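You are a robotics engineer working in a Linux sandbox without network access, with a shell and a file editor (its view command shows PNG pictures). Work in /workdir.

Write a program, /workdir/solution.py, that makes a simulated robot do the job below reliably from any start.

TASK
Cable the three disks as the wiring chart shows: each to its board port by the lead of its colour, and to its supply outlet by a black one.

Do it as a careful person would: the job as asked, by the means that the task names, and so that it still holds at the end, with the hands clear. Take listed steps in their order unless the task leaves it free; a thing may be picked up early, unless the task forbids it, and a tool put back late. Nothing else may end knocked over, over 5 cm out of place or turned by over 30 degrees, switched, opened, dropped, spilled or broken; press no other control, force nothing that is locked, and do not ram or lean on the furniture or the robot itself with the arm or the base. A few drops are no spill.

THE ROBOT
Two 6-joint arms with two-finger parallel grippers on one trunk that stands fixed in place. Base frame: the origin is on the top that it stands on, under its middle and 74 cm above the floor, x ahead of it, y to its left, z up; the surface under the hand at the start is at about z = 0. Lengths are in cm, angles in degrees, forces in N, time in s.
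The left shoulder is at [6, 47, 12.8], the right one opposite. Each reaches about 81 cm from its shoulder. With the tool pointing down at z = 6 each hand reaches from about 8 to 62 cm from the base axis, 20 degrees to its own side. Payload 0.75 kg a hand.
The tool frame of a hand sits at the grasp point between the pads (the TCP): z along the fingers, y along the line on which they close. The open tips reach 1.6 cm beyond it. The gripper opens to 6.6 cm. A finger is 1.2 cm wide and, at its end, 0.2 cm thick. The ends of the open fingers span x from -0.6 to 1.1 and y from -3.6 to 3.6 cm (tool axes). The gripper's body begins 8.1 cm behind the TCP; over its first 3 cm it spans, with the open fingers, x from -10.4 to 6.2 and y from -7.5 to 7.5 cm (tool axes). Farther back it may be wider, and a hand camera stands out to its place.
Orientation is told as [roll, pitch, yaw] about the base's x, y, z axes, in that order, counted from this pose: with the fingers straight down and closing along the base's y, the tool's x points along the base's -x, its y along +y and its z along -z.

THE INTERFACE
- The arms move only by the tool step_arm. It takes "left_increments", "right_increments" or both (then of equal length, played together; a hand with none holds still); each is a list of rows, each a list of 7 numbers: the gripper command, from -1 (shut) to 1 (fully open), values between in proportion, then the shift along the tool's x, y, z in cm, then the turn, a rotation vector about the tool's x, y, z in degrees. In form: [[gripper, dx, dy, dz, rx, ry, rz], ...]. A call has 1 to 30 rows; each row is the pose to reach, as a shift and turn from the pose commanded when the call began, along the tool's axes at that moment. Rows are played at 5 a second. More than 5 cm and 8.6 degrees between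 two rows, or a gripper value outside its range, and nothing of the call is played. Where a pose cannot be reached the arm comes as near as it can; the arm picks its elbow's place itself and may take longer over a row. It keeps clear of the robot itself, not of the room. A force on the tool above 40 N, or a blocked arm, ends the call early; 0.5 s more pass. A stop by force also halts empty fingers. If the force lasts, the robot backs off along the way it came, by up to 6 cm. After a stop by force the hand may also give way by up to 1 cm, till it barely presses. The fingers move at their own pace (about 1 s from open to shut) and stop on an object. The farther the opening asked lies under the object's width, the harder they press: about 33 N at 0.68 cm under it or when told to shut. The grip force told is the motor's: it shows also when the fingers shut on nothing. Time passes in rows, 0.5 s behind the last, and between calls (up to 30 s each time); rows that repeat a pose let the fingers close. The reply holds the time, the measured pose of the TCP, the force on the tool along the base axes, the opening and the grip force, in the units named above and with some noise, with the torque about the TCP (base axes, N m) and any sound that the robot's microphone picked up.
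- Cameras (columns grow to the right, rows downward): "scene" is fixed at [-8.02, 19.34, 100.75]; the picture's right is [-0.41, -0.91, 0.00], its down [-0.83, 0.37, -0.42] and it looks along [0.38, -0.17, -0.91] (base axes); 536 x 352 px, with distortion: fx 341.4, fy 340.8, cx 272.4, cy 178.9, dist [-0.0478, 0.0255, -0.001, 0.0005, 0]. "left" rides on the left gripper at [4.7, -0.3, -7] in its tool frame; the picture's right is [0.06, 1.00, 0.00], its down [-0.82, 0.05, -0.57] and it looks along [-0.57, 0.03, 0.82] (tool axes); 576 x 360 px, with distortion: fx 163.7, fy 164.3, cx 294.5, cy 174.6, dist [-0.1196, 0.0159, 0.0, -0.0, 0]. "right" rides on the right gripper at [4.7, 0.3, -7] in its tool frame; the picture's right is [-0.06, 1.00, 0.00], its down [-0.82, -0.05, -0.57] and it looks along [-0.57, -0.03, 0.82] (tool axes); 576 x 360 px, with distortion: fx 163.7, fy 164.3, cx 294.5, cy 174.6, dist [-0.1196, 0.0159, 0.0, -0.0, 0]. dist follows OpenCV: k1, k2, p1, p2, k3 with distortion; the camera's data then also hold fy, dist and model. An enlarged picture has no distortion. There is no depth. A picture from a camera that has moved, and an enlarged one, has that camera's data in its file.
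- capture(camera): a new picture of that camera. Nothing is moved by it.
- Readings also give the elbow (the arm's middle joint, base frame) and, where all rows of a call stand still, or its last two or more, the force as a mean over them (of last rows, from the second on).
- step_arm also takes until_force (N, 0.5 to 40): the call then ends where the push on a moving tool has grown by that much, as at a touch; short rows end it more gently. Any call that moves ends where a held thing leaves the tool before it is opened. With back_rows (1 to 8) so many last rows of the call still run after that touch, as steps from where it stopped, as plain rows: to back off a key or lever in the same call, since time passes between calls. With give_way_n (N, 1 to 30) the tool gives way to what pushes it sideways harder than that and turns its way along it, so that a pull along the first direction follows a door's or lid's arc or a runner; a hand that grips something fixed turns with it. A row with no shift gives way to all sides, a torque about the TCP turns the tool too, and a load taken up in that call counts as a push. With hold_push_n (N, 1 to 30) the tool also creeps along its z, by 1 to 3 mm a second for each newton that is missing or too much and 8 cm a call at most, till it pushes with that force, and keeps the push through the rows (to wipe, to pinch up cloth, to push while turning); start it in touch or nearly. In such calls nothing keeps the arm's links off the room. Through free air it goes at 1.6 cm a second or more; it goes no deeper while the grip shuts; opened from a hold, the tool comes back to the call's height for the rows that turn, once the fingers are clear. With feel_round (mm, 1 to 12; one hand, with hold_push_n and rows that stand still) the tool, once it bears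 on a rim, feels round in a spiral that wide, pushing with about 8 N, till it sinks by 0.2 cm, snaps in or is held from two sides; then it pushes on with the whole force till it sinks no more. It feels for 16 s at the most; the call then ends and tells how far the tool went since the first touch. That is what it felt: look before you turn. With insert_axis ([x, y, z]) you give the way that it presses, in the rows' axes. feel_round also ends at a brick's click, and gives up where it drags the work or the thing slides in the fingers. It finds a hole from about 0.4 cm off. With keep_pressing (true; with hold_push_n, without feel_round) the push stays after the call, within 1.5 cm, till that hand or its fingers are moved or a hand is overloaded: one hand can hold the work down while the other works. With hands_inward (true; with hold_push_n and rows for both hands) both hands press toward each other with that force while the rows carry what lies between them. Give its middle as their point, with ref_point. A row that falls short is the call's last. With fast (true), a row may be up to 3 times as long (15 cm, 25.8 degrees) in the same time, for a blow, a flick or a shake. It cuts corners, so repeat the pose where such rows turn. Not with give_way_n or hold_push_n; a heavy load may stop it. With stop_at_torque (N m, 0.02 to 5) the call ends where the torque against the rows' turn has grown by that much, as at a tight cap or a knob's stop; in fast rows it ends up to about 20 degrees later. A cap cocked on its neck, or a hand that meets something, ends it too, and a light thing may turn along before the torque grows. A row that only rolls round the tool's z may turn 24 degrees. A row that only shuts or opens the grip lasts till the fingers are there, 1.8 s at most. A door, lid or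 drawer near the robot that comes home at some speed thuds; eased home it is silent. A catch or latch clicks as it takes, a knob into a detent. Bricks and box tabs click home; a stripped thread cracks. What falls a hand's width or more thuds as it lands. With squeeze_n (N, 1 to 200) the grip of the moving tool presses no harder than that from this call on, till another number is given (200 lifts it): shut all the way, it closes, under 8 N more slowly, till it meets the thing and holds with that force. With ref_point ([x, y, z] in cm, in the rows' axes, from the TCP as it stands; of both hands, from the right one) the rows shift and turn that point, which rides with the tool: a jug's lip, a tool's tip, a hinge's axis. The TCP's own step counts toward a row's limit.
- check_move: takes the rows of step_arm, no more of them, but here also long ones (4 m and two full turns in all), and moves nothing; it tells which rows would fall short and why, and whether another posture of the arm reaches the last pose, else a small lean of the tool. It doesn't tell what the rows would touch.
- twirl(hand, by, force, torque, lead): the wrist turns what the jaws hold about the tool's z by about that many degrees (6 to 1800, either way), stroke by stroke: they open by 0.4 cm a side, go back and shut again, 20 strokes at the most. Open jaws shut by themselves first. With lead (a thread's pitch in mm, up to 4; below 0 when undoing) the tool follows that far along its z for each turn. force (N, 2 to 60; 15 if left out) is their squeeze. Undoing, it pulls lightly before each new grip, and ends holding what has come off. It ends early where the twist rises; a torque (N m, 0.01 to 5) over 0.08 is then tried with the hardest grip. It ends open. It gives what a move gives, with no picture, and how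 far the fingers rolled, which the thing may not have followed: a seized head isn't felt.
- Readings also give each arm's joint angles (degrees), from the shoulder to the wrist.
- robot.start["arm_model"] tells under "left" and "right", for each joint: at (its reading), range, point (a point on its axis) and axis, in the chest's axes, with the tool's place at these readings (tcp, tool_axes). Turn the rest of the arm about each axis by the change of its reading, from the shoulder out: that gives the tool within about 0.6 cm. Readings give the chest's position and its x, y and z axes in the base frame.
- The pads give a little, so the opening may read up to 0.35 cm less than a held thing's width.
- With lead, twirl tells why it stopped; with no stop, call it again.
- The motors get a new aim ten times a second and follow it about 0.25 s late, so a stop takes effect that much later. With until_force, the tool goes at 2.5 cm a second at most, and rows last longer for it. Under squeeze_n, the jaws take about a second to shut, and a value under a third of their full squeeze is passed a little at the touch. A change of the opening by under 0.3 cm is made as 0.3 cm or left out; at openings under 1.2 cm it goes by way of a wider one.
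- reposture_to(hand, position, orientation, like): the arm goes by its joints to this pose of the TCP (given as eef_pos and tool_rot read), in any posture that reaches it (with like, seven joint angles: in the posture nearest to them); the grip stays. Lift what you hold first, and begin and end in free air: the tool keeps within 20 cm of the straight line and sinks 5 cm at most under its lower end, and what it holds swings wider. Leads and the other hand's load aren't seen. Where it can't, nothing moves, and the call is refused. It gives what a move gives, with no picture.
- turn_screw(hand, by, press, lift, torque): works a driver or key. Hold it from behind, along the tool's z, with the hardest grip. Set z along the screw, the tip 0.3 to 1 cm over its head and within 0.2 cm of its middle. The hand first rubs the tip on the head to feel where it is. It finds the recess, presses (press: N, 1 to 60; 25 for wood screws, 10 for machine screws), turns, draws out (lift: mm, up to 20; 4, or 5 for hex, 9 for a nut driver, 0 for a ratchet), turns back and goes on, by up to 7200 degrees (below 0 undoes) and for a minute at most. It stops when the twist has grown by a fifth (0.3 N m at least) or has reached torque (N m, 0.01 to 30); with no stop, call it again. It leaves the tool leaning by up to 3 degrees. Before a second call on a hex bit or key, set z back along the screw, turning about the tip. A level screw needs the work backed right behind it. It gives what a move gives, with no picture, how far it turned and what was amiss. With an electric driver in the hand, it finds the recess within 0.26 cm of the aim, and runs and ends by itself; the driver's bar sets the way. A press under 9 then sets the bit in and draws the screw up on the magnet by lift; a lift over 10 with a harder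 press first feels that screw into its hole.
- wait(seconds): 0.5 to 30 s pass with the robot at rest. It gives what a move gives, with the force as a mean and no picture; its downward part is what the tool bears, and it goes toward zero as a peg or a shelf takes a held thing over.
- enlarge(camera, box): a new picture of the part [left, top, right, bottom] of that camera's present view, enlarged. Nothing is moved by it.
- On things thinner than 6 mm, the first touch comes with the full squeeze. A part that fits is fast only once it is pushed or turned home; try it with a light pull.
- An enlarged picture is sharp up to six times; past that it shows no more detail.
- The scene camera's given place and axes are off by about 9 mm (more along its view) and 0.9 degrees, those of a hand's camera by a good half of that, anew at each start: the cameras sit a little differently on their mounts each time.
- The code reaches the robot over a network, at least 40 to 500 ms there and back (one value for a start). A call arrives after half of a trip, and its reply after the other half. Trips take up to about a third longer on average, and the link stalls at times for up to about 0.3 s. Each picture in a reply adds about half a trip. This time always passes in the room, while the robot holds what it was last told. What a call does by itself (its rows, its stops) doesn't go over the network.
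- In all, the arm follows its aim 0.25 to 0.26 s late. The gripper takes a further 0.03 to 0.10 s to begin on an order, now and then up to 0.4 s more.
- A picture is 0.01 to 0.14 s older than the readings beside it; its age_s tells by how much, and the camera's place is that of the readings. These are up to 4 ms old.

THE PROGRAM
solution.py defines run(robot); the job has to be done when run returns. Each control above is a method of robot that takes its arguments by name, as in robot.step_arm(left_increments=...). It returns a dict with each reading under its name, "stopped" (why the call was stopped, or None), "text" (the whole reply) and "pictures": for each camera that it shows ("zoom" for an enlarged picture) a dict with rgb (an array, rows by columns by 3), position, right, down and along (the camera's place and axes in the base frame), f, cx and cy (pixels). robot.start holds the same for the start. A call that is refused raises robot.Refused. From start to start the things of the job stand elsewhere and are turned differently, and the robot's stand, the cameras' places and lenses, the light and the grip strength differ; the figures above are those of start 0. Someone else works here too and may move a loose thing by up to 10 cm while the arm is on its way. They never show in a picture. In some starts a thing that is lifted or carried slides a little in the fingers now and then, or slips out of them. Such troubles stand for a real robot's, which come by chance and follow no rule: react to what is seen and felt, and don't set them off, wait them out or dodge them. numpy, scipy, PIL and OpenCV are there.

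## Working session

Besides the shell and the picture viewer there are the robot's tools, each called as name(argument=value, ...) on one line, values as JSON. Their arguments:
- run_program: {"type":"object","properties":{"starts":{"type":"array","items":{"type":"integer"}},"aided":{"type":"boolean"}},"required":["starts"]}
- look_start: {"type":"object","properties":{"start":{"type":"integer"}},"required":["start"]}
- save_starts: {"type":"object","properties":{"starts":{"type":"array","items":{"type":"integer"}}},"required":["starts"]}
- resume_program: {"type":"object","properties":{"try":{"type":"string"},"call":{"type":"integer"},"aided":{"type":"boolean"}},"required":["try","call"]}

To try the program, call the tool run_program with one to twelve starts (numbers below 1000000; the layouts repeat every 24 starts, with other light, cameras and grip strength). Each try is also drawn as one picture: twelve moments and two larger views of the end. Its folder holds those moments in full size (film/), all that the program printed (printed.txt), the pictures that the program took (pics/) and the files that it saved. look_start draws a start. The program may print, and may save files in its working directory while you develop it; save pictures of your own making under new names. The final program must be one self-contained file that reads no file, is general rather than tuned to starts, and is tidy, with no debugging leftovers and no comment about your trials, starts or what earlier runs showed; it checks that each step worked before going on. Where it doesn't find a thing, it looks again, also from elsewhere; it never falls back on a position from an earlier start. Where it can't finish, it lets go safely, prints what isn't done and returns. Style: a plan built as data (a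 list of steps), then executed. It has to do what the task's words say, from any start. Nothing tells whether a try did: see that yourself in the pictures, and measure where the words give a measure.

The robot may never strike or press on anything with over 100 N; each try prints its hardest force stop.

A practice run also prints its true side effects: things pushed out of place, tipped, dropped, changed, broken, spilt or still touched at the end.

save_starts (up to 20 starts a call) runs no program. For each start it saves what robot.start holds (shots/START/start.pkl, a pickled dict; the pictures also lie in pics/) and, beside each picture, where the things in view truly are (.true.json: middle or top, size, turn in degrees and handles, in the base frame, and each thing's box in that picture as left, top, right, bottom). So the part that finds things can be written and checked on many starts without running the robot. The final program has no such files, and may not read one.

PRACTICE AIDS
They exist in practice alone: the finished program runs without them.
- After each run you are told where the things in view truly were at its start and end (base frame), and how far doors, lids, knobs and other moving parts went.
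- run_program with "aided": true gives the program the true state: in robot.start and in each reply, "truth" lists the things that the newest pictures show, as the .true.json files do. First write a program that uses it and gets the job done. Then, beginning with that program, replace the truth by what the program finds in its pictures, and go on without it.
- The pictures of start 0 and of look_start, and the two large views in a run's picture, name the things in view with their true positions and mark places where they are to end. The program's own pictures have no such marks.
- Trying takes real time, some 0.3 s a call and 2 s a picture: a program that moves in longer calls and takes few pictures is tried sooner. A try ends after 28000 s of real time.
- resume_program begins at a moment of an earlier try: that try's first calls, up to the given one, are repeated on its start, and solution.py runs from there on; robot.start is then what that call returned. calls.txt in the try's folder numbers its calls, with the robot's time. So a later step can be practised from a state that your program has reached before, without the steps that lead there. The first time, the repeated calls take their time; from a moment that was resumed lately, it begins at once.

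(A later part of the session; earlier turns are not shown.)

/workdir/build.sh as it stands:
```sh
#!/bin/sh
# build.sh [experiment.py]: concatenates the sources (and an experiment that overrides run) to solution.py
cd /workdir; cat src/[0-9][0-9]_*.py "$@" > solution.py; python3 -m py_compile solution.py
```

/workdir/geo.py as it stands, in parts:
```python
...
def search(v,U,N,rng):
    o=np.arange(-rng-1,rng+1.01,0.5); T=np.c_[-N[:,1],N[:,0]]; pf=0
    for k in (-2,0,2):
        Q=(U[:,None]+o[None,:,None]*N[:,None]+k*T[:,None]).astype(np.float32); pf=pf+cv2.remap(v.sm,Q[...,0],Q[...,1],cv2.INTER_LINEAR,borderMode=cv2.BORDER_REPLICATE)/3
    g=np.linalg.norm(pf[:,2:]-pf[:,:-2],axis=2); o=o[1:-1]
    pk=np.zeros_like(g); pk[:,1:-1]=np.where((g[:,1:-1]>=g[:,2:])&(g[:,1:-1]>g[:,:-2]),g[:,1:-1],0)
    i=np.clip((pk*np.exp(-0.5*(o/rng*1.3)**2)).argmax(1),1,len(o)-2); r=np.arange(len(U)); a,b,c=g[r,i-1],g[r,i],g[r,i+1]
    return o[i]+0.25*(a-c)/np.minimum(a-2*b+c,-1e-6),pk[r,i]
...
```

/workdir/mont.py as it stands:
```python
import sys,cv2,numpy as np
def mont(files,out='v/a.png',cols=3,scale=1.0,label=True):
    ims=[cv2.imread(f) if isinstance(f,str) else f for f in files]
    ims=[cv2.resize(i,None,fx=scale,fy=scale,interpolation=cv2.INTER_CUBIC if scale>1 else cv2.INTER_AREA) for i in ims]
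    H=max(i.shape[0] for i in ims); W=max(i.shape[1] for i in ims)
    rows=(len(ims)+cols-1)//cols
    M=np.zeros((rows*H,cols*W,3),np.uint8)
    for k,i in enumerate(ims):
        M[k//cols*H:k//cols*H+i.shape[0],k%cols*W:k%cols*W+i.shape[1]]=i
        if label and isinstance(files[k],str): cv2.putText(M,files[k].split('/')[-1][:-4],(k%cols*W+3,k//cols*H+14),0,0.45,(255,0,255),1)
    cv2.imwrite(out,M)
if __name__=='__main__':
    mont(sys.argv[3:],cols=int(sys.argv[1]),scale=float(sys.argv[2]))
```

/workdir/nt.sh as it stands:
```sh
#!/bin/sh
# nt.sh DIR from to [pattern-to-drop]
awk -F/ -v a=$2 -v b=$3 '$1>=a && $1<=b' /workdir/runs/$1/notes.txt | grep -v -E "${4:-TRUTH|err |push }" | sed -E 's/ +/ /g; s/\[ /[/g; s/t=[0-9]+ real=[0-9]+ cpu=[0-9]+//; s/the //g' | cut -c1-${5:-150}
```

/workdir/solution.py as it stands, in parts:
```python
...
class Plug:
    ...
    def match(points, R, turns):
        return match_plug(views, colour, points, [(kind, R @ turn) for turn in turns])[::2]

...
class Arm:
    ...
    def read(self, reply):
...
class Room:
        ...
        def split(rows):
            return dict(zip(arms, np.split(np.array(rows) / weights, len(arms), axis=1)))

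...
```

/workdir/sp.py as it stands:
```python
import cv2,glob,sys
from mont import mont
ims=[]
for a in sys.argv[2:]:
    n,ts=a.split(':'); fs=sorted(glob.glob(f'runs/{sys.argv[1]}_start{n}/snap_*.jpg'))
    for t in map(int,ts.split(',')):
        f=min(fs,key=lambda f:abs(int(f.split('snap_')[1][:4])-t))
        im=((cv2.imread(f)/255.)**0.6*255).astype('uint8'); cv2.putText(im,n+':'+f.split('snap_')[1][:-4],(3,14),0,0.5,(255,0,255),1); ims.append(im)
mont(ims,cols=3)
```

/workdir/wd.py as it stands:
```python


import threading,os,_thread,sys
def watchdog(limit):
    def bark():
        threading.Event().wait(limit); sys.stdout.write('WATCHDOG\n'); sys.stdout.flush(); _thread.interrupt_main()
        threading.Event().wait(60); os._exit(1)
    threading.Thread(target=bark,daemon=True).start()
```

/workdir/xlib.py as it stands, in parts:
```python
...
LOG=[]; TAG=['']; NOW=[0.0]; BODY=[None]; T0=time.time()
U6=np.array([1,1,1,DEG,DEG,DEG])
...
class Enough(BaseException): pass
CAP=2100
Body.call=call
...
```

```bash
cd /workdir && export OMP_NUM_THREADS=1 && cat > strip.py <<'E'
"""Builds the final solution.py: the sources without the development hooks."""
import glob,re,py_compile
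out=[]
for f in sorted(glob.glob('/workdir/src/[0-9][0-9]_*.py')):
    lines=[l for l in open(f).read().strip('\n').split('\n')
           if not re.match(r'\s*(note\(|TAG\[0\]|snapshot\(|pictures?(\[-1\])?\.e\.update)',l)]
    out.append('\n'.join(lines))
text='\n\n\n'.join(out)+'\n'
assert not re.search(r'\bnote\(|U6|LOG|TAG|clock\(|snapshot|\.e\.',text)
open('/workdir/solution.py','w').write(text); py_compile.compile('/workdir/solution.py',doraise=True)
E
python3 strip.py && python3 chk.py; wc solution.py; cp solution.py final_candidate_a.py
sed -i 's/^CAP=2100/CAP=2400/' xlib.py; ./build.sh wd.py xlib.py; timeout 500 python3 sim2.py "(4,)" 1 2>&1 | tail -40
```

```text
twice []
undefined ['count', 'side', 'tilt', 'twist', 'x']
unused ['run', 'wrap']
unused methods []
unread attrs ['force']
  2407  15476 119017 solution.py

0 yellow:  pick-l1  take-r0
   ! yellow lead from data disk 2 to board port 2: injected hold  plug_i-r0  plug_i-l1
   ! yellow lead from data disk 2 to board port 2: injected hold
   ! <lambda>: injected hold  plug_i-l1
162 blue:  pick-l1  take-r0
   ! blue lead from data disk 3 to board port 3: injected hold
   ! <lambda>: injected hold
   ! <lambda>: injected grip  take-r0  plug_i-r0  plug_i-l1
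   ! blue lead from data disk 3 to board port 3: injected hold  plug_i-l1
   ! blue lead from data disk 3 to board port 3: injected hold  plug_i-l1
356 black:  pick-r1  hand_o-l1
   ! black lead from power disk 3 to supply outlet 3: injected grip  hand_o-l1
   ! black lead from power disk 3 to supply outlet 3: injected grip
   ! <lambda>: injected hold  hand_o-l1
   ! <lambda>: injected hold  take-r0  plug_i-r0  hand_o-r1
   ! black lead from power disk 3 to supply outlet 3: injected grip  hand_o-r1  plug_i-r1
612 black:  pick-r1
   ! black lead from power disk 2 to supply outlet 2: injected hold  take-l0  plug_i-l0  plug_i-r1
721 black:  drag-r0
738 black:  drag-r0
752 black:  drag-r0
766 black:  drag-r0
780 black:  pick-r1  take-l0  plug_i-l0  plug_i-r1
940 red:  drag-l0
957 red:  pick-l1  hand_o-r1
   ! red lead from data disk 1 to board port 1: injected hold  take-l0  plug_i-l0  hand_o-l1
   ! red lead from data disk 1 to board port 1: injected hold  hand_o-l1  plug_i-l1
   ! inspect: injected stop
   ! The plug has come out of power disk 3.  unplug-r1  hand_o-l1
   ! <lambda>: injected hold  take-r0
   ! black lead from power disk 3 to supply outlet 3: injected hold  plug_i-r0  hand_o-r1
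   ! black lead from power disk 3 to supply outlet 3: injected hold  plug_i-r1
   ! The plug has come out of power disk 3.  unplug-r1  hand_o-l1  take-r0  plug_i-r0  hand_o-r1  plug_i-r1
== layout 4 time 1678 real 41 [True, True, True, True, True, True]
```

run_program(starts=[124,126,127,128,131,133,135,138,139,140,142,143], aided=false)

```text
start 124: the program ran to its end; ended at 1433 s after 631 calls; force stops 1, the hardest at 40 N; side effects: none; picture: runs/037_start124/film.png
truly, at the start (base frame, cm): red data lead middle [21.3, 17.5, 0.2]; red data plug middle [18.1, 8.6, 0.4], turned 85.0 degrees; red data plug middle [22.8, 8.1, 0.4], turned 85.0 degrees; black power lead middle [18.0, -24.4, 0.3]; black power plug middle [13.1, -16.3, 0.4], turned -73.0 degrees; black power plug middle [17.7, -14.9, 0.6], turned -73.0 degrees; yellow data lead middle [31.2, 34.0, 0.2]; yellow data plug middle [28.3, 24.9, 0.4], turned 93.0 degrees; yellow data plug middle [32.9, 26.1, 0.4], turned 73.0 degrees; black power lead middle [30.5, -33.7, 0.3]; black power plug middle [30.4, -24.2, 0.4], turned -104.0 degrees; black power plug middle [35.1, -25.3, 0.6], turned -104.0 degrees; blue data lead middle [48.8, 31.4, 0.2]; blue data plug middle [45.1, 22.6, 0.4], turned 82.0 degrees; blue data plug middle [49.9, 22.0, 0.4], turned 82.0 degrees; black power lead middle [45.8, -30.7, 0.3]
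truly, at the end (base frame, cm): red data lead middle [39.7, 15.9, 15.1]; red data plug middle [36.9, 13.4, 3.5], turned -1.0 degrees; red data plug middle [45.7, 12.9, 12.8], turned 180.0 degrees; black power lead middle [39.2, 3.3, 18.6]; black power plug middle [45.7, 9.7, 12.8], turned -180.0 degrees; black power plug middle [34.6, -3.7, 8.8], turned 0.0 degrees; yellow data lead middle [38.6, 4.2, 10.7]; yellow data plug middle [45.6, 2.4, 12.8], turned -180.0 degrees; yellow data plug middle [36.8, 8.9, 3.4], turned -1.0 degrees; black power lead middle [39.3, -4.1, 19.2]; black power plug middle [45.6, -0.8, 12.8], turned 179.0 degrees; black power plug middle [34.5, -8.3, 8.8], turned -1.0 degrees; blue data lead middle [43.2, 0.3, 12.7]; blue data plug middle [36.8, 4.4, 3.4], turned -1.0 degrees; blue data plug middle [45.5, -8.1, 12.8], turned 180.0 degrees; black power lead middle [39.9, -8.6, 15.1]
857 press: stopped in row 3 (left hand): force on tool passed its limit at 40 N (readings are from after stop); commanded pose is now measured one
1433 END t=1433 real=1729 cpu=63 {'snap': 12, 'pop': 0}

start 126: the program ran to its end; ended at 1414 s after 635 calls; force stops 0; side effects: none; picture: runs/037_start126/film.png
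truly, at the start (base frame, cm): red data lead middle [13.2, 22.2, 0.2]; red data plug middle [9.3, 13.6, 0.4], turned 80.0 degrees; red data plug middle [14.0, 12.7, 0.4], turned 80.0 degrees; black power lead middle [19.8, -31.9, 0.3]; black power plug middle [13.9, -24.5, 0.4], turned -66.0 degrees; black power plug middle [18.2, -22.5, 0.6], turned -66.0 degrees; yellow data lead middle [33.2, 30.8, 0.2]; yellow data plug middle [29.6, 22.0, 0.4], turned 82.0 degrees; yellow data plug middle [34.3, 21.3, 0.4], turned 82.0 degrees; black power lead middle [34.3, -35.9, 0.3]; black power plug middle [31.1, -26.9, 0.4], turned -85.0 degrees; black power plug middle [35.9, -26.5, 0.6], turned -85.0 degrees; blue data lead middle [41.2, 33.0, 0.2]; blue data plug middle [42.7, 23.6, 0.4], turned 114.0 degrees; blue data plug middle [47.1, 25.5, 0.4], turned 113.0 degrees; black power lead middle [53.0, -29.7, 0.3]
truly, at the end (base frame, cm): red data lead middle [31.2, 11.4, 14.0]; red data plug middle [28.4, 13.4, 3.4], turned 178.0 degrees; red data plug middle [37.3, 12.8, 12.8], turned -3.0 degrees; black power lead middle [30.9, -12.8, 17.3]; black power plug middle [36.7, -11.4, 12.8], turned 179.0 degrees; black power plug middle [25.7, -12.8, 8.8], turned -1.0 degrees; yellow data lead middle [34.5, 7.7, 12.1]; yellow data plug middle [28.3, 8.9, 3.5], turned -2.0 degrees; yellow data plug middle [37.0, 2.3, 12.8], turned -180.0 degrees; black power lead middle [29.8, -1.9, 17.3]; black power plug middle [36.9, -0.9, 12.8], turned 179.0 degrees; black power plug middle [25.8, -8.3, 8.8], turned -1.0 degrees; blue data lead middle [33.8, 1.2, 12.9]; blue data plug middle [28.2, 4.4, 3.4], turned -2.0 degrees; blue data plug middle [36.7, -8.2, 12.9], turned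 179.0 degrees; black power lead middle [30.1, 3.2, 18.2]
1414 END t=1414 real=1722 cpu=79 {'snap': 12, 'pop': 0}

start 127: the program ran to its end; ended at 1423 s after 624 calls; force stops 0; side effects: none; picture: runs/037_start127/film.png
truly, at the start (base frame, cm): red data lead middle [14.5, 21.3, 0.2]; red data plug middle [15.0, 11.8, 0.4], turned 107.0 degrees; red data plug middle [19.6, 13.2, 0.4], turned 107.0 degrees; black power lead middle [24.6, -40.7, 0.3]; black power plug middle [19.8, -32.4, 0.4], turned -74.0 degrees; black power plug middle [24.4, -31.1, 0.6], turned -74.0 degrees; yellow data lead middle [34.2, 21.5, 0.2]; yellow data plug middle [28.2, 14.1, 0.4], turned 65.0 degrees; yellow data plug middle [32.6, 12.1, 0.4], turned 65.0 degrees; black power lead middle [36.2, -44.6, 0.3]; black power plug middle [31.4, -36.4, 0.4], turned -75.0 degrees; black power plug middle [36.1, -35.1, 0.6], turned -75.0 degrees; blue data lead middle [42.2, 23.4, 0.2]; blue data plug middle [40.1, 14.0, 0.4], turned 98.0 degrees; blue data plug middle [44.8, 14.7, 0.4], turned 84.0 degrees; black power lead middle [45.1, -42.7, 0.3]
truly, at the end (base frame, cm): red data lead middle [35.6, 2.8, 15.7]; red data plug middle [41.9, 1.1, 12.9], turned -5.0 degrees; red data plug middle [33.0, 2.2, 3.4], turned 175.0 degrees; black power lead middle [33.9, -19.6, 16.2]; black power plug middle [39.8, -23.0, 12.8], turned 176.0 degrees; black power plug middle [28.8, -23.7, 8.9], turned -3.0 degrees; yellow data lead middle [38.6, -3.4, 12.9]; yellow data plug middle [32.6, -2.2, 3.4], turned -4.0 degrees; yellow data plug middle [41.0, -9.3, 12.8], turned 176.0 degrees; black power lead middle [34.9, -8.2, 18.5]; black power plug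 middle [41.6, -2.1, 12.8], turned 175.0 degrees; black power plug middle [29.6, -14.7, 8.8], turned -3.0 degrees; blue data lead middle [37.7, -11.3, 13.6]; blue data plug middle [32.3, -6.7, 3.4], turned -5.0 degrees; blue data plug middle [40.1, -19.8, 12.8], turned 176.0 degrees; black power lead middle [33.4, -15.0, 17.4]
1423 END t=1423 real=1672 cpu=66 {'snap': 12, 'pop': 0}

start 128: the program ran to its end; ended at 1571 s after 625 calls; force stops 0; side effects: none; picture: runs/037_start128/film.png
truly, at the start (base frame, cm): red data lead middle [15.0, 24.7, 0.2]; red data plug middle [16.6, 15.3, 0.4], turned 114.0 degrees; red data plug middle [21.0, 17.3, 0.4], turned 114.0 degrees; black power lead middle [21.8, -39.5, 0.3]; black power plug middle [18.9, -30.4, 0.4], turned -87.0 degrees; black power plug middle [23.7, -30.2, 0.6], turned -87.0 degrees; yellow data lead middle [32.3, 27.1, 0.2]; yellow data plug middle [31.2, 17.6, 0.4], turned 98.0 degrees; yellow data plug middle [35.9, 18.3, 0.4], turned 98.0 degrees; black power lead middle [35.3, -36.0, 0.3]; black power plug middle [31.4, -27.5, 0.4], turned 104.0 degrees; black power plug middle [36.0, -26.4, 0.6], turned 71.0 degrees; blue data lead middle [57.7, 19.0, 0.2]; blue data plug middle [51.0, 12.2, 0.4], turned 60.0 degrees; blue data plug middle [55.2, 9.9, 0.4], turned 60.0 degrees; black power lead middle [43.1, -42.8, 0.3]
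truly, at the end (base frame, cm): red data lead middle [30.6, 3.0, 14.2]; red data plug middle [35.6, 6.5, 12.8], turned 1.0 degrees; red data plug middle [26.8, 6.7, 3.4], turned -179.0 degrees; black power lead middle [28.7, -8.3, 14.8]; black power plug middle [35.9, -7.2, 12.8], turned -179.0 degrees; black power plug middle [25.2, -15.0, 8.8], turned 1.0 degrees; yellow data lead middle [32.9, -0.2, 12.3]; yellow data plug middle [35.9, -4.0, 12.8], turned -178.0 degrees; yellow data plug middle [26.9, 2.2, 3.4], turned 1.0 degrees; black power lead middle [29.8, -17.2, 16.2]; black power plug middle [36.2, -17.7, 12.8], turned -178.0 degrees; black power plug middle [25.2, -19.5, 8.8], turned 2.0 degrees; blue data lead middle [34.0, -7.2, 13.9]; blue data plug middle [27.0, -2.3, 3.4], turned 0.0 degrees; blue data plug middle [36.1, -14.5, 12.8], turned -177.0 degrees; black power lead middle [29.5, -3.3, 18.5]
1571 END t=1571 real=1825 cpu=77 {'snap': 12, 'pop': 0}

start 131: the program ran to its end; ended at 1537 s after 663 calls; force stops 1, the hardest at 49 N; side effects: none; picture: runs/037_start131/film.png
truly, at the start (base frame, cm): red data lead middle [20.1, 29.8, 0.2]; red data plug middle [20.4, 20.3, 0.4], turned 107.0 degrees; red data plug middle [25.0, 21.7, 0.4], turned 107.0 degrees; black power lead middle [23.6, -34.5, 0.3]; black power plug middle [20.2, -25.7, 0.4], turned -83.0 degrees; black power plug middle [24.9, -25.1, 0.6], turned -83.0 degrees; yellow data lead middle [34.7, 33.0, 0.4]; yellow data plug middle [30.7, 23.8, 0.4], turned -34.0 degrees; yellow data plug middle [35.6, 24.0, 0.4], turned 67.0 degrees; black power lead middle [33.1, -33.6, 0.3]; black power plug middle [30.4, -24.5, 0.4], turned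 -88.0 degrees; black power plug middle [35.2, -24.3, 0.6], turned -88.0 degrees; blue data lead middle [40.4, 33.2, 0.4]; blue data plug middle [39.6, 24.3, 0.4], turned 103.0 degrees; blue data plug middle [44.2, 23.8, 0.4], turned -85.0 degrees; black power lead middle [48.2, -30.0, 0.3]
truly, at the end (base frame, cm): red data lead middle [31.0, 12.0, 16.2]; red data plug middle [37.4, 11.7, 12.8], turned -1.0 degrees; red data plug middle [28.6, 12.3, 3.4], turned 178.0 degrees; black power lead middle [30.5, -4.7, 18.9]; black power plug middle [37.2, -2.0, 12.9], turned 179.0 degrees; black power plug middle [26.1, -9.4, 8.9], turned -1.0 degrees; yellow data lead middle [30.9, 4.6, 15.6]; yellow data plug middle [37.3, 1.3, 12.8], turned -180.0 degrees; yellow data plug middle [28.5, 7.8, 3.5], turned -1.0 degrees; black power lead middle [30.2, -12.1, 18.1]; black power plug middle [37.0, -12.5, 12.8], turned 180.0 degrees; black power plug middle [26.0, -13.9, 8.8], turned 0.0 degrees; blue data lead middle [31.5, -3.0, 14.7]; blue data plug middle [28.4, 3.3, 3.4], turned 177.0 degrees; blue data plug middle [37.1, -9.2, 12.8], turned 0.0 degrees; black power lead middle [30.8, 2.2, 18.5]
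760 black lead from power disk 2 to supply outlet 2: stopped in row 1 (right hand): force on tool passed its limit at 49 N (readings are from after stop);
1536 END t=1536 real=1815 cpu=77 {'snap': 12, 'pop': 0}

start 133: the program ran to its end; ended at 1358 s after 613 calls; force stops 0; side effects: none; picture: runs/037_start133/film.png
truly, at the start (base frame, cm): red data lead middle [15.9, 26.3, 0.2]; red data plug middle [19.2, 17.4, 0.4], turned 125.0 degrees; red data plug middle [23.2, 20.1, 0.4], turned 125.0 degrees; black power lead middle [25.8, -38.6, 0.3]; black power plug middle [18.9, -32.0, 0.4], turned -57.0 degrees; black power plug middle [23.0, -29.4, 0.6], turned -61.0 degrees; yellow data lead middle [32.3, 28.7, 0.2]; yellow data plug middle [30.7, 19.2, 0.4], turned 102.0 degrees; yellow data plug middle [35.3, 20.6, 0.4], turned 83.0 degrees; black power lead middle [33.8, -40.0, 0.3]; black power plug middle [31.1, -30.8, 0.4], turned -90.0 degrees; black power plug middle [35.9, -30.8, 0.6], turned -89.0 degrees; blue data lead middle [46.2, 25.0, 0.2]; blue data plug middle [41.4, 16.8, 0.4], turned 74.0 degrees; blue data plug middle [46.0, 15.5, 0.4], turned 74.0 degrees; black power lead middle [46.6, -39.1, 0.3]
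truly, at the end (base frame, cm): red data lead middle [38.1, 7.8, 14.0]; red data plug middle [43.0, 4.9, 12.8], turned -10.0 degrees; red data plug middle [34.2, 6.7, 3.4], turned 170.0 degrees; black power lead middle [32.2, -17.3, 17.7]; black power plug middle [38.9, -19.0, 12.8], turned 171.0 degrees; black power plug middle [27.9, -18.8, 8.8], turned -9.0 degrees; yellow data lead middle [35.1, -5.2, 10.3]; yellow data plug middle [41.2, -5.5, 12.8], turned 172.0 degrees; yellow data plug middle [33.5, 2.3, 3.4], turned -9.0 degrees; black power lead middle [34.0, -8.1, 14.8]; black power plug middle [40.7, -8.6, 12.8], turned 171.0 degrees; black power plug middle [28.7, -14.3, 8.8], turned -8.0 degrees; blue data lead middle [38.5, -7.3, 12.7]; blue data plug middle [32.8, -2.2, 3.4], turned -11.0 degrees; blue data plug middle [39.5, -15.8, 12.8], turned 171.0 degrees; black power lead middle [35.1, -3.6, 18.3]
1358 END t=1358 real=1625 cpu=76 {'snap': 12, 'pop': 0}

start 135: the program ran to its end; ended at 1681 s after 781 calls; force stops 2, the hardest at 40 N; side effects: none; picture: runs/037_start135/film.png
truly, at the start (base frame, cm): red data lead middle [22.1, 33.5, 0.2]; red data plug middle [18.8, 25.5, 0.4], turned 89.0 degrees; red data plug middle [23.3, 24.0, 0.4], turned 97.0 degrees; black power lead middle [20.5, -32.7, 0.3]; black power plug middle [19.1, -23.3, 0.4], turned -96.0 degrees; black power plug middle [23.8, -23.8, 0.6], turned -96.0 degrees; yellow data lead middle [29.5, 33.0, 0.2]; yellow data plug middle [30.7, 23.5, 0.4], turned 112.0 degrees; yellow data plug middle [35.2, 25.3, 0.4], turned 112.0 degrees; black power lead middle [31.7, -32.4, 0.3]; black power plug middle [30.0, -23.0, 0.4], turned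 -94.0 degrees; black power plug middle [34.8, -23.3, 0.6], turned -94.0 degrees; blue data lead middle [41.9, 32.3, 0.2]; blue data plug middle [44.1, 23.0, 0.4], turned 118.0 degrees; blue data plug middle [48.4, 25.3, 0.4], turned 118.0 degrees; black power lead middle [50.8, -27.2, 0.3]
truly, at the end (base frame, cm): red data lead middle [29.0, 12.9, 14.8]; red data plug middle [26.7, 11.6, 3.4], turned -9.0 degrees; red data plug middle [35.5, 10.0, 12.8], turned 170.0 degrees; black power lead middle [30.2, -0.2, 15.0]; black power plug middle [34.9, 6.7, 12.9], turned 172.0 degrees; black power plug middle [22.3, -5.2, 8.8], turned -9.0 degrees; yellow data lead middle [28.7, 3.2, 12.0]; yellow data plug middle [34.0, -0.4, 12.8], turned 172.0 degrees; yellow data plug middle [26.1, 7.1, 3.4], turned -7.0 degrees; black power lead middle [25.8, -11.2, 16.4]; black power plug middle [32.1, -14.0, 12.8], turned 173.0 degrees; black power plug middle [21.0, -14.0, 8.8], turned -7.0 degrees; blue data lead middle [29.4, 1.2, 14.2]; blue data plug middle [31.7, -1.9, 8.7], turned -140.0 degrees; blue data plug middle [25.5, 2.7, 3.5], turned -8.0 degrees; black power lead middle [27.1, -8.3, 17.6]
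757 black lead from power disk 2 to supply outlet 2: stopped in row 4 (right hand): force on tool passed its limit at 40 N (readings are from after stop);
1008 get_in_step: reposture_to was refused: it found no way there; nothing moved
1012 heard: pop plug_in
1012 black lead from power disk 2 to supply outlet 2: stopped in row 15 (left hand): force on tool passed its limit at 40 N (readings are from after stop);
1681 END t=1681 real=2202 cpu=76 {'snap': 12, 'pop': 0}

start 138: the program ran to its end; ended at 1509 s after 624 calls; force stops 0; side effects: none; picture: runs/037_start138/film.png
truly, at the start (base frame, cm): red data lead middle [13.2, 21.4, 0.2]; red data plug middle [9.0, 12.8, 0.4], turned 79.0 degrees; red data plug middle [13.7, 11.9, 0.4], turned 79.0 degrees; black power lead middle [6.5, -28.5, 0.3]; black power plug middle [13.1, -21.6, 0.6], turned -119.0 degrees; yellow data lead middle [31.7, 28.3, 0.2]; yellow data plug middle [29.8, 18.7, 0.4], turned 95.0 degrees; yellow data plug middle [34.4, 20.2, 0.4], turned 84.0 degrees; black power lead middle [27.4, -37.4, 0.3]; black power plug middle [29.5, -28.1, 0.4], turned -117.0 degrees; black power plug middle [33.7, -30.3, 0.6], turned -117.0 degrees; blue data lead middle [43.1, 26.7, 0.2]; blue data plug middle [40.0, 17.7, 0.4], turned 85.0 degrees; blue data plug middle [44.7, 17.3, 0.4], turned 85.0 degrees; black power lead middle [46.5, -37.9, 0.3]; black power plug middle [45.1, -28.4, 0.4], turned -96.0 degrees
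truly, at the end (base frame, cm): red data lead middle [35.7, 7.2, 8.8]; red data plug middle [33.6, 7.3, 3.4], turned -178.0 degrees; red data plug middle [42.4, 7.2, 12.8], turned 2.0 degrees; black power lead middle [36.3, -2.3, 17.9]; black power plug middle [42.6, 4.0, 12.8], turned -178.0 degrees; black power plug middle [32.1, -9.9, 8.8], turned 2.0 degrees; yellow data lead middle [39.1, 1.1, 8.4]; yellow data plug middle [42.9, -3.3, 12.8], turned -177.0 degrees; yellow data plug middle [33.8, 2.8, 3.4], turned 2.0 degrees; black power lead middle [36.4, -10.4, 17.8]; black power plug middle [42.9, -6.5, 12.8], turned -178.0 degrees; black power plug middle [32.2, -14.4, 8.8], turned 2.0 degrees; blue data lead middle [40.2, -6.3, 13.4]; blue data plug middle [33.9, -1.7, 3.4], turned 1.0 degrees; blue data plug middle [43.1, -13.8, 12.8], turned -178.0 degrees; black power lead middle [37.3, -14.3, 16.0]
1509 END t=1509 real=1787 cpu=67 {'snap': 12, 'pop': 0}

start 139: the program ran to its end; ended at 1549 s after 610 calls; force stops 0; side effects: none; picture: runs/037_start139/film.png
truly, at the start (base frame, cm): red data lead middle [12.7, 19.4, 0.2]; red data plug middle [9.1, 10.6, 0.4], turned 82.0 degrees; red data plug middle [13.8, 10.0, 0.4], turned 82.0 degrees; black power lead middle [8.6, -28.8, 0.3]; black power plug middle [8.8, -19.3, 0.4], turned -105.0 degrees; black power plug middle [13.4, -20.6, 0.6], turned -105.0 degrees; yellow data lead middle [28.9, 28.1, 0.2]; yellow data plug middle [30.5, 18.7, 0.4], turned 114.0 degrees; yellow data plug middle [34.9, 20.6, 0.4], turned 114.0 degrees; black power lead middle [31.0, -39.6, 0.3]; black power plug middle [29.5, -30.2, 0.4], turned -96.0 degrees; black power plug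 middle [34.3, -30.7, 0.6], turned -96.0 degrees; blue data lead middle [41.9, 28.4, 0.2]; blue data plug middle [38.8, 19.3, 0.4], turned 91.0 degrees; blue data plug middle [43.6, 19.4, 0.4], turned 80.0 degrees; black power lead middle [43.0, -41.2, 0.3]
truly, at the end (base frame, cm): red data lead middle [34.5, 8.0, 13.4]; red data plug middle [31.0, 6.6, 3.5], turned 179.0 degrees; red data plug middle [40.0, 6.1, 12.8], turned -1.0 degrees; black power lead middle [33.4, -3.0, 17.8]; black power plug middle [39.9, 2.9, 12.8], turned 178.0 degrees; black power plug middle [28.6, -10.4, 8.8], turned -1.0 degrees; yellow data lead middle [33.6, -1.2, 15.7]; yellow data plug middle [39.7, -4.4, 12.8], turned -180.0 degrees; yellow data plug middle [31.0, 2.3, 3.4], turned -2.0 degrees; black power lead middle [32.4, -17.8, 18.0]; black power plug middle [39.3, -18.1, 12.8], turned 179.0 degrees; black power plug middle [28.4, -19.4, 8.8], turned -1.0 degrees; blue data lead middle [32.8, -9.8, 13.9]; blue data plug middle [39.5, -14.9, 12.8], turned 179.0 degrees; blue data plug middle [30.9, -2.2, 3.4], turned -2.0 degrees; black power lead middle [33.0, -11.2, 17.9]
1548 END t=1548 real=1848 cpu=61 {'snap': 12, 'pop': 0}

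start 140: the program ran to its end; ended at 1375 s after 653 calls; force stops 0; side effects: none; picture: runs/037_start140/film.png
truly, at the start (base frame, cm): red data lead middle [19.7, 30.5, 0.2]; red data plug middle [17.6, 21.2, 0.4], turned 92.0 degrees; red data plug middle [22.4, 21.4, 0.4], turned 92.0 degrees; black power lead middle [2.6, -26.2, 0.3]; black power plug middle [2.9, -16.7, 0.4], turned -106.0 degrees; black power plug middle [7.5, -18.0, 0.6], turned -106.0 degrees; yellow data lead middle [28.7, 30.6, 0.2]; yellow data plug middle [26.4, 21.4, 0.4], turned 90.0 degrees; yellow data plug middle [31.2, 21.4, 0.4], turned 90.0 degrees; black power lead middle [25.3, -33.8, 0.3]; black power plug middle [24.7, -24.3, 0.4], turned -101.0 degrees; black power plug middle [29.4, -25.2, 0.6], turned -101.0 degrees; blue data lead middle [40.2, 30.8, 0.2]; blue data plug middle [35.2, 22.6, 0.4], turned 73.0 degrees; blue data plug middle [39.8, 21.2, 0.4], turned 73.0 degrees; black power lead middle [34.7, -32.3, 0.3]
truly, at the end (base frame, cm): red data lead middle [29.3, 12.0, 12.9]; red data plug middle [25.2, 10.5, 3.4], turned 178.0 degrees; red data plug middle [34.0, 9.8, 12.8], turned -3.0 degrees; black power lead middle [29.9, -0.4, 15.5]; black power plug middle [33.8, 6.6, 12.8], turned 178.0 degrees; black power plug middle [22.5, -6.6, 8.8], turned -2.0 degrees; yellow data lead middle [30.1, 4.1, 12.6]; yellow data plug middle [25.0, 6.0, 3.4], turned 179.0 degrees; yellow data plug middle [33.6, -0.7, 12.8], turned -2.0 degrees; black power lead middle [26.4, -6.7, 17.7]; black power plug middle [33.5, -3.9, 12.9], turned 177.0 degrees; black power plug middle [22.3, -11.1, 8.8], turned -2.0 degrees; blue data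 lead middle [30.1, -1.8, 13.1]; blue data plug middle [24.8, 1.5, 3.4], turned -3.0 degrees; blue data plug middle [33.2, -11.2, 12.8], turned 179.0 degrees; black power lead middle [26.1, -14.0, 17.9]
986 black lead from power disk 1 to supply outlet 1: right arm hasn't followed
1375 END t=1375 real=1817 cpu=87 {'snap': 12, 'pop': 0}

start 142: the program ran to its end; ended at 1509 s after 685 calls; force stops 0; side effects: none; picture: runs/037_start142/film.png
truly, at the start (base frame, cm): red data lead middle [22.6, 27.2, 0.2]; red data plug middle [16.3, 20.1, 0.4], turned 63.0 degrees; red data plug middle [20.6, 17.9, 0.4], turned 63.0 degrees; black power lead middle [21.6, -38.0, 0.3]; black power plug middle [21.7, -28.5, 0.4], turned -105.0 degrees; black power plug middle [26.3, -29.8, 0.6], turned -105.0 degrees; yellow data lead middle [33.2, 27.3, 0.2]; yellow data plug middle [28.9, 18.4, 0.4], turned 70.0 degrees; yellow data plug middle [33.6, 18.2, 0.4], turned 78.0 degrees; black power lead middle [33.0, -38.4, 0.3]; black power plug middle [30.4, -29.3, 0.4], turned -89.0 degrees; black power plug middle [35.2, -29.2, 0.6], turned -89.0 degrees; blue data lead middle [41.0, 26.8, 0.2]; blue data plug middle [39.8, 17.4, 0.4], turned 96.0 degrees; blue data plug middle [44.4, 17.9, 0.4], turned 96.0 degrees; black power lead middle [46.3, -36.3, 0.3]
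truly, at the end (base frame, cm): red data lead middle [28.0, 6.8, 9.0]; red data plug middle [23.9, 6.1, 3.4], turned -171.0 degrees; red data plug middle [32.7, 7.1, 12.9], turned 9.0 degrees; black power lead middle [27.9, -3.3, 17.9]; black power plug middle [33.2, 3.9, 12.8], turned -171.0 degrees; black power plug middle [24.6, -11.2, 8.8], turned 10.0 degrees; yellow data lead middle [30.6, 2.0, 13.0]; yellow data plug middle [24.6, 1.7, 3.5], turned 9.0 degrees; yellow data plug middle [34.4, -3.3, 12.8], turned -169.0 degrees; black power lead middle [30.1, -18.8, 17.7]; black power plug middle [36.5, -16.8, 12.8], turned -169.0 degrees; black power plug middle [25.9, -20.1, 8.8], turned 9.0 degrees; blue data lead middle [28.8, -9.4, 14.6]; blue data plug middle [36.0, -13.6, 12.8], turned -171.0 degrees; blue data plug middle [25.3, -2.8, 3.4], turned 7.0 degrees; black power lead middle [27.9, -8.3, 15.1]
511 black lead from power disk 3 to supply outlet 3: left arm can't reach plug
524 black lead from power disk 3 to supply outlet 3: left arm can't reach plug
1509 END t=1509 real=1900 cpu=76 {'snap': 12, 'pop': 0}

start 143: the program ran to its end; ended at 2407 s after 941 calls; force stops 0; side effects: none; picture: runs/037_start143/film.png
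truly, at the start (base frame, cm): red data lead middle [18.9, 31.6, 0.2]; red data plug middle [14.0, 23.5, 0.4], turned 74.0 degrees; red data plug middle [18.6, 22.1, 0.4], turned 74.0 degrees; black power lead middle [18.0, -23.8, 0.3]; black power plug middle [11.4, -16.8, 0.4], turned -61.0 degrees; black power plug middle [15.7, -14.5, 0.6], turned -61.0 degrees; yellow data lead middle [32.4, 33.3, 0.2]; yellow data plug middle [28.3, 24.7, 0.4], turned 85.0 degrees; yellow data plug middle [33.0, 24.0, 0.4], turned 74.0 degrees; black power lead middle [32.4, -33.4, 0.3]; black power plug middle [30.4, -24.0, 0.4], turned -92.0 degrees; black power plug middle [35.2, -24.2, 0.6], turned -92.0 degrees; blue data lead middle [42.8, 33.4, 0.2]; blue data plug middle [38.8, 25.2, 0.4], turned 88.0 degrees; blue data plug middle [43.4, 23.9, 0.4], turned 74.0 degrees; black power lead middle [43.6, -34.4, 0.3]
truly, at the end (base frame, cm): red data lead middle [2.9, -11.8, 0.6]; red data plug middle [6.3, -22.9, 0.6], turned -73.0 degrees; red data plug middle [6.6, -4.4, 1.9], turned 135.0 degrees; black power lead middle [19.6, -5.3, 13.5]; black power plug middle [21.6, 1.2, 3.5], turned -161.0 degrees; black power plug middle [19.6, -11.6, 8.9], turned 23.0 degrees; yellow data lead middle [21.6, 1.0, 8.0]; yellow data plug middle [16.6, 1.0, 3.4], turned 23.0 degrees; yellow data plug middle [27.3, -1.5, 12.9], turned -157.0 degrees; black power lead middle [26.2, -13.5, 15.5]; black power plug middle [32.7, -14.0, 12.8], turned -157.0 degrees; black power plug middle [23.3, -19.8, 8.8], turned 24.0 degrees; blue data lead middle [25.5, -4.7, 10.9]; blue data plug middle [18.4, -3.2, 3.4], turned 22.0 degrees; blue data plug middle [31.5, -11.0, 12.8],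 turned -156.0 degrees; black power lead middle [23.6, -7.5, 17.7]
1214 red lead from data disk 1 to board port 1: stopped in row 5 (right hand): held thing left tool; commanded pose is now measured one
1216 check_hold: right hand has no good hold of plug
1216 check_grip: right hand has no good hold of plug
1345 red lead from data disk 1 to board port 1: plug isn't where it was
1443 red lead from data disk 1 to board port 1: left hand has no good hold of plug
1445 check_hold: left hand has no good hold of plug
1445 check_grip: left hand has no good hold of plug
1521 red lead from data disk 1 to board port 1: plug isn't where it was
1807 red lead from data disk 1 to board port 1: right hand has no good hold of plug
1809 check_hold: right hand has no good hold of plug
1809 check_grip: right hand has no good hold of plug
2047 red lead from data disk 1 to board port 1: plug isn't where it was
2223 red lead from data disk 1 to board port 1: data disk 1 can't be seen
2275 heard: pop inspect
2407 ENOUGH
2407 END t=2407 real=2725 cpu=214 {'snap': 10, 'pop': 1}
```

```bash
cd /workdir && cp -r src src_037; ./nt.sh 037_start135 740 1030; ./nt.sh 037_start135 1480 1700 | grep -E "INSPECT|stands"; python3 sp.py 037 135:985,1012,1100
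```

```text
750/336/83 close in 0.77 [-0.26 -0.38 -0.12 2.56 0.79 -0.18]
751/338/84 close in 1.0 [0.17 -0. -0.05 -0.1 4.89 0.01]
754/340/85 close in 0.98 [-0.15 0.04 0.04 0.03 -2.03 -0.23]
757/342/85 ASTRAY [('l', array([12., -22., 105., 0., 88., 12.]), array([0., -0., 0., -0., 0., 0.])), ('r', array([33., -4., 153., -111., -35., -123.])
757/342/85 !! black lead from power socket of disk 2 to supply outlet 2: stopped in row 4 (right hand): force on tool passed its limit at 40 N (readin
763/346/85 RESYNC left False [12. -19. 85. -0. 105. 12.] [-0. -1. -0. 0. 0. -0.]
769/350/85 RESYNC right False [21. -26. 149. -135. -55. -100.] [-0. -1. 0. -0. -0. -0.]
830/364/88 SCAN  [('blat', 0.59, 0.21, 21.0, -23.0), ('blaw', 0.54, 0.21, 19.0, -23.0), ('blaw', 0.82, 0.0, 45.0, -20.0), ('blat', 0.73, 0.0, 49.0, -1
830/364/88 PICK right power socket of disk 2 88 
834/366/89 close in 0.92 [-0.18 -0.02 0.17 0.22 0.41 -0.5 ]
836/368/90 close in 0.92 [0.01 0. -0.01 -0.04 0.2 0.06]
839/370/91 close in 0.91 [-0.08 -0.01 -0. 0.05 0.35 -0.07]
842/372/91 at grasp [-0.06 0.05 -0.01 -0.22 0.53 0.39] [6.3 -5.2 10.3]
844/374/92 hold 2.38 0.99 [-0.02 0.01 -0.02 -0.21 2.68 0.16] [0.13 -0. -2.11]
876/386/92 TAKE left supply outlet 2 92 
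889/388/92 meeting [-0.04 18. 11. ] 130.0 [83.65 34.03 47.09 92.54 46.02 94.4 ]
906/394/94 hanging 0.48 [2.69 0.98 0.37] [0.09 0.22 -0.97] 7.57
911/396/95 close in 0.7 [-0.41 0.01 0.33 -0.82 -0.63 0.5 ]
913/398/96 close in 0.68 [0.07 -0. -0.02 0.02 -0.17 -1.82]
916/400/97 close in 0.91 [0.08 0.04 -0.11 0.01 -3.44 -7.05]
919/402/97 at grasp [0.03 -0.1 -0.1 0.15 0. -0.3 ] [0.6 2.4 3.8]
920/404/98 hold 1.48 0.95 [0.13 0.03 -0.1 -0.61 -1.68 -1.29] [-0.36 -0.01 -1.86]
920/405/98 PLUG_IN right power socket of disk 2 98 
945/410/98 above [('held', array([8.89, -1.4 , 30.24])), ('held', array([12.89, 16.6 , 25.25]))]
949/413/99 hold 2.38 1.0 [0.05 0.03 -0.2 -0.69 -1.62 0.06] [0.03 -0.01 -1.91]
949/414/100 socket 0.87 [0.01 -0.03 -0.14 0.1 -0.03 -0.02]
949/414/100 spot (0, 0)
965/423/100 heard: snap plug_in
977/428/100 PLUG_IN left supply outlet 2 100 
983/429/100 above [('seated', array([8.87, -1.42, 17.38])), ('held', array([-2.05, -9.01, 26.22]))]
983/430/100 tray 0.71 0.04
987/432/101 hold 1.48 0.81 [-0.17 -0. 0.13 0.68 3.23 1.72] [-0.08 -0.03 -2. ]
987/433/102 socket 0.7 [-0.13 -0. -0.3 -0.06 0.52 -0.08]
987/433/102 spot (0, 0)
1003/442/102 heard: snap plug_in
1008/445/102 RESYNC left True [99. 41. 47. -53. 89. 89.] [-1. 2. 6. 0. -5. 4.]
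1008/445/102 !! get_in_step: reposture_to was refused: it found no way there; nothing moved
1012/446/102 !! heard: pop plug_in
1012/446/102 ASTRAY [('l', array([12., -22., 105., 0., 88., 12.]), array([57., 41., -32., -29., -5., 55.])), ('r', array([12., -22., 105., 0., 88., 12
1012/446/102 !! black lead from power socket of disk 2 to supply outlet 2: stopped in row 15 (left hand): force on tool passed its limit at 40 N (read
1018/450/102 RESYNC left False [73. 21. 55. -30. 99. 63.] [0. -0. -0. -0. -0. -0.]
1027/454/102 RESYNC right False [13. -19. 84. -0. 105. 13.] [-0. -1. -0. 0. 0. -0.]
1630/751/157 stands out 0.79 0.63 [0.4 0.02 0.16] [-0.03 0.13 0.1 -0.62 0.74 0.08] [-0.04 -0.01 -0.18]
1630/751/157 INSPECT board port 3 157 -0.16
1631/753/158 stands out 0.92 0.64 [0.4 0.02 0.16] [0.18 0.28 -0.08 -0.2 2.76 0.8 ] [0.04 -0.01 -0.14]
1631/753/158 INSPECT board port 2 158 -0.16
1633/755/159 stands out 0.87 0.68 [0.4 0.02 0.16] [0.11 -0.03 0.06 -0.31 1.53 0.26] [0.15 -0.02 -0.13]
1633/755/159 INSPECT board port 1 159 -0.16
1636/757/160 stands out 0.87 0.37 [0.4 0.19 0.06] [0.22 0.44 -0.06 -0.19 2.6 0.63] [-0.07 0.18 -0.14]
1636/757/160 INSPECT data socket of disk 2 160 -0.06
1638/759/161 stands out 0.97 0.47 [0.4 0.41 -0.06] [-0.18 0.43 -0. -5.42 -1.8 -0.49] [-0.07 -0.14 -0.01]
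1638/759/161 INSPECT power socket of disk 1 161 0.12
1640/761/162 stands out 0.92 0.95 [0.4 0.02 0.06] [-0.09 0.18 0.07 -0.52 2.03 0.56] [-0.07 0.35 0.05]
1640/761/162 INSPECT data socket of disk 1 162 -0.06
1649/764/163 stands out 0.75 0.66 [0.54 0.05 0.2 ] [-0.36 0.27 0.28 0.17 -0.77 -0.23] [-0.16 0.19 -0.16]
1649/764/163 INSPECT supply outlet 3 163 -0.2
1651/766/164 stands out 0.94 0.68 [0.54 -0. 0.1 ] [-0.02 0.16 0.25 1.68 0.92 -2.57] [-0.13 0.15 -0.18]
1651/766/164 INSPECT supply outlet 2 164 -0.1
1653/768/165 stands out 0.85 0.64 [0.54 0.01 0.04] [0.09 0.06 0.08 0.79 2.3 0.36] [-0.04 0.18 -0.16]
1653/768/165 INSPECT supply outlet 1 165 -0.04
1656/770/166 stands out 0.93 0.94 [0.4 0.01 0.08] [-0.09 0.21 0.08 1.38 -0.25 0.42] [-0.06 0.21 -0.06]
1656/770/166 INSPECT power socket of disk 3 166 -0.08
1660/772/167 stands out 0.68 0.7 [0.4 0.14 0.95] [0.03 -0.07 0.64 0.27 -2.13 -0.74] [-0.14 0.17 -0.05]
1660/772/167 INSPECT data socket of disk 3 167 -0.95
1666/774/168 stands out 1.0 0.78 [0.4 0.01 0.09] [-0.16 0.27 0.13 0.72 0.02 0.59] [-0.09 0.22 -0.13]
1666/774/168 INSPECT power socket of disk 2 168 -0.09
```

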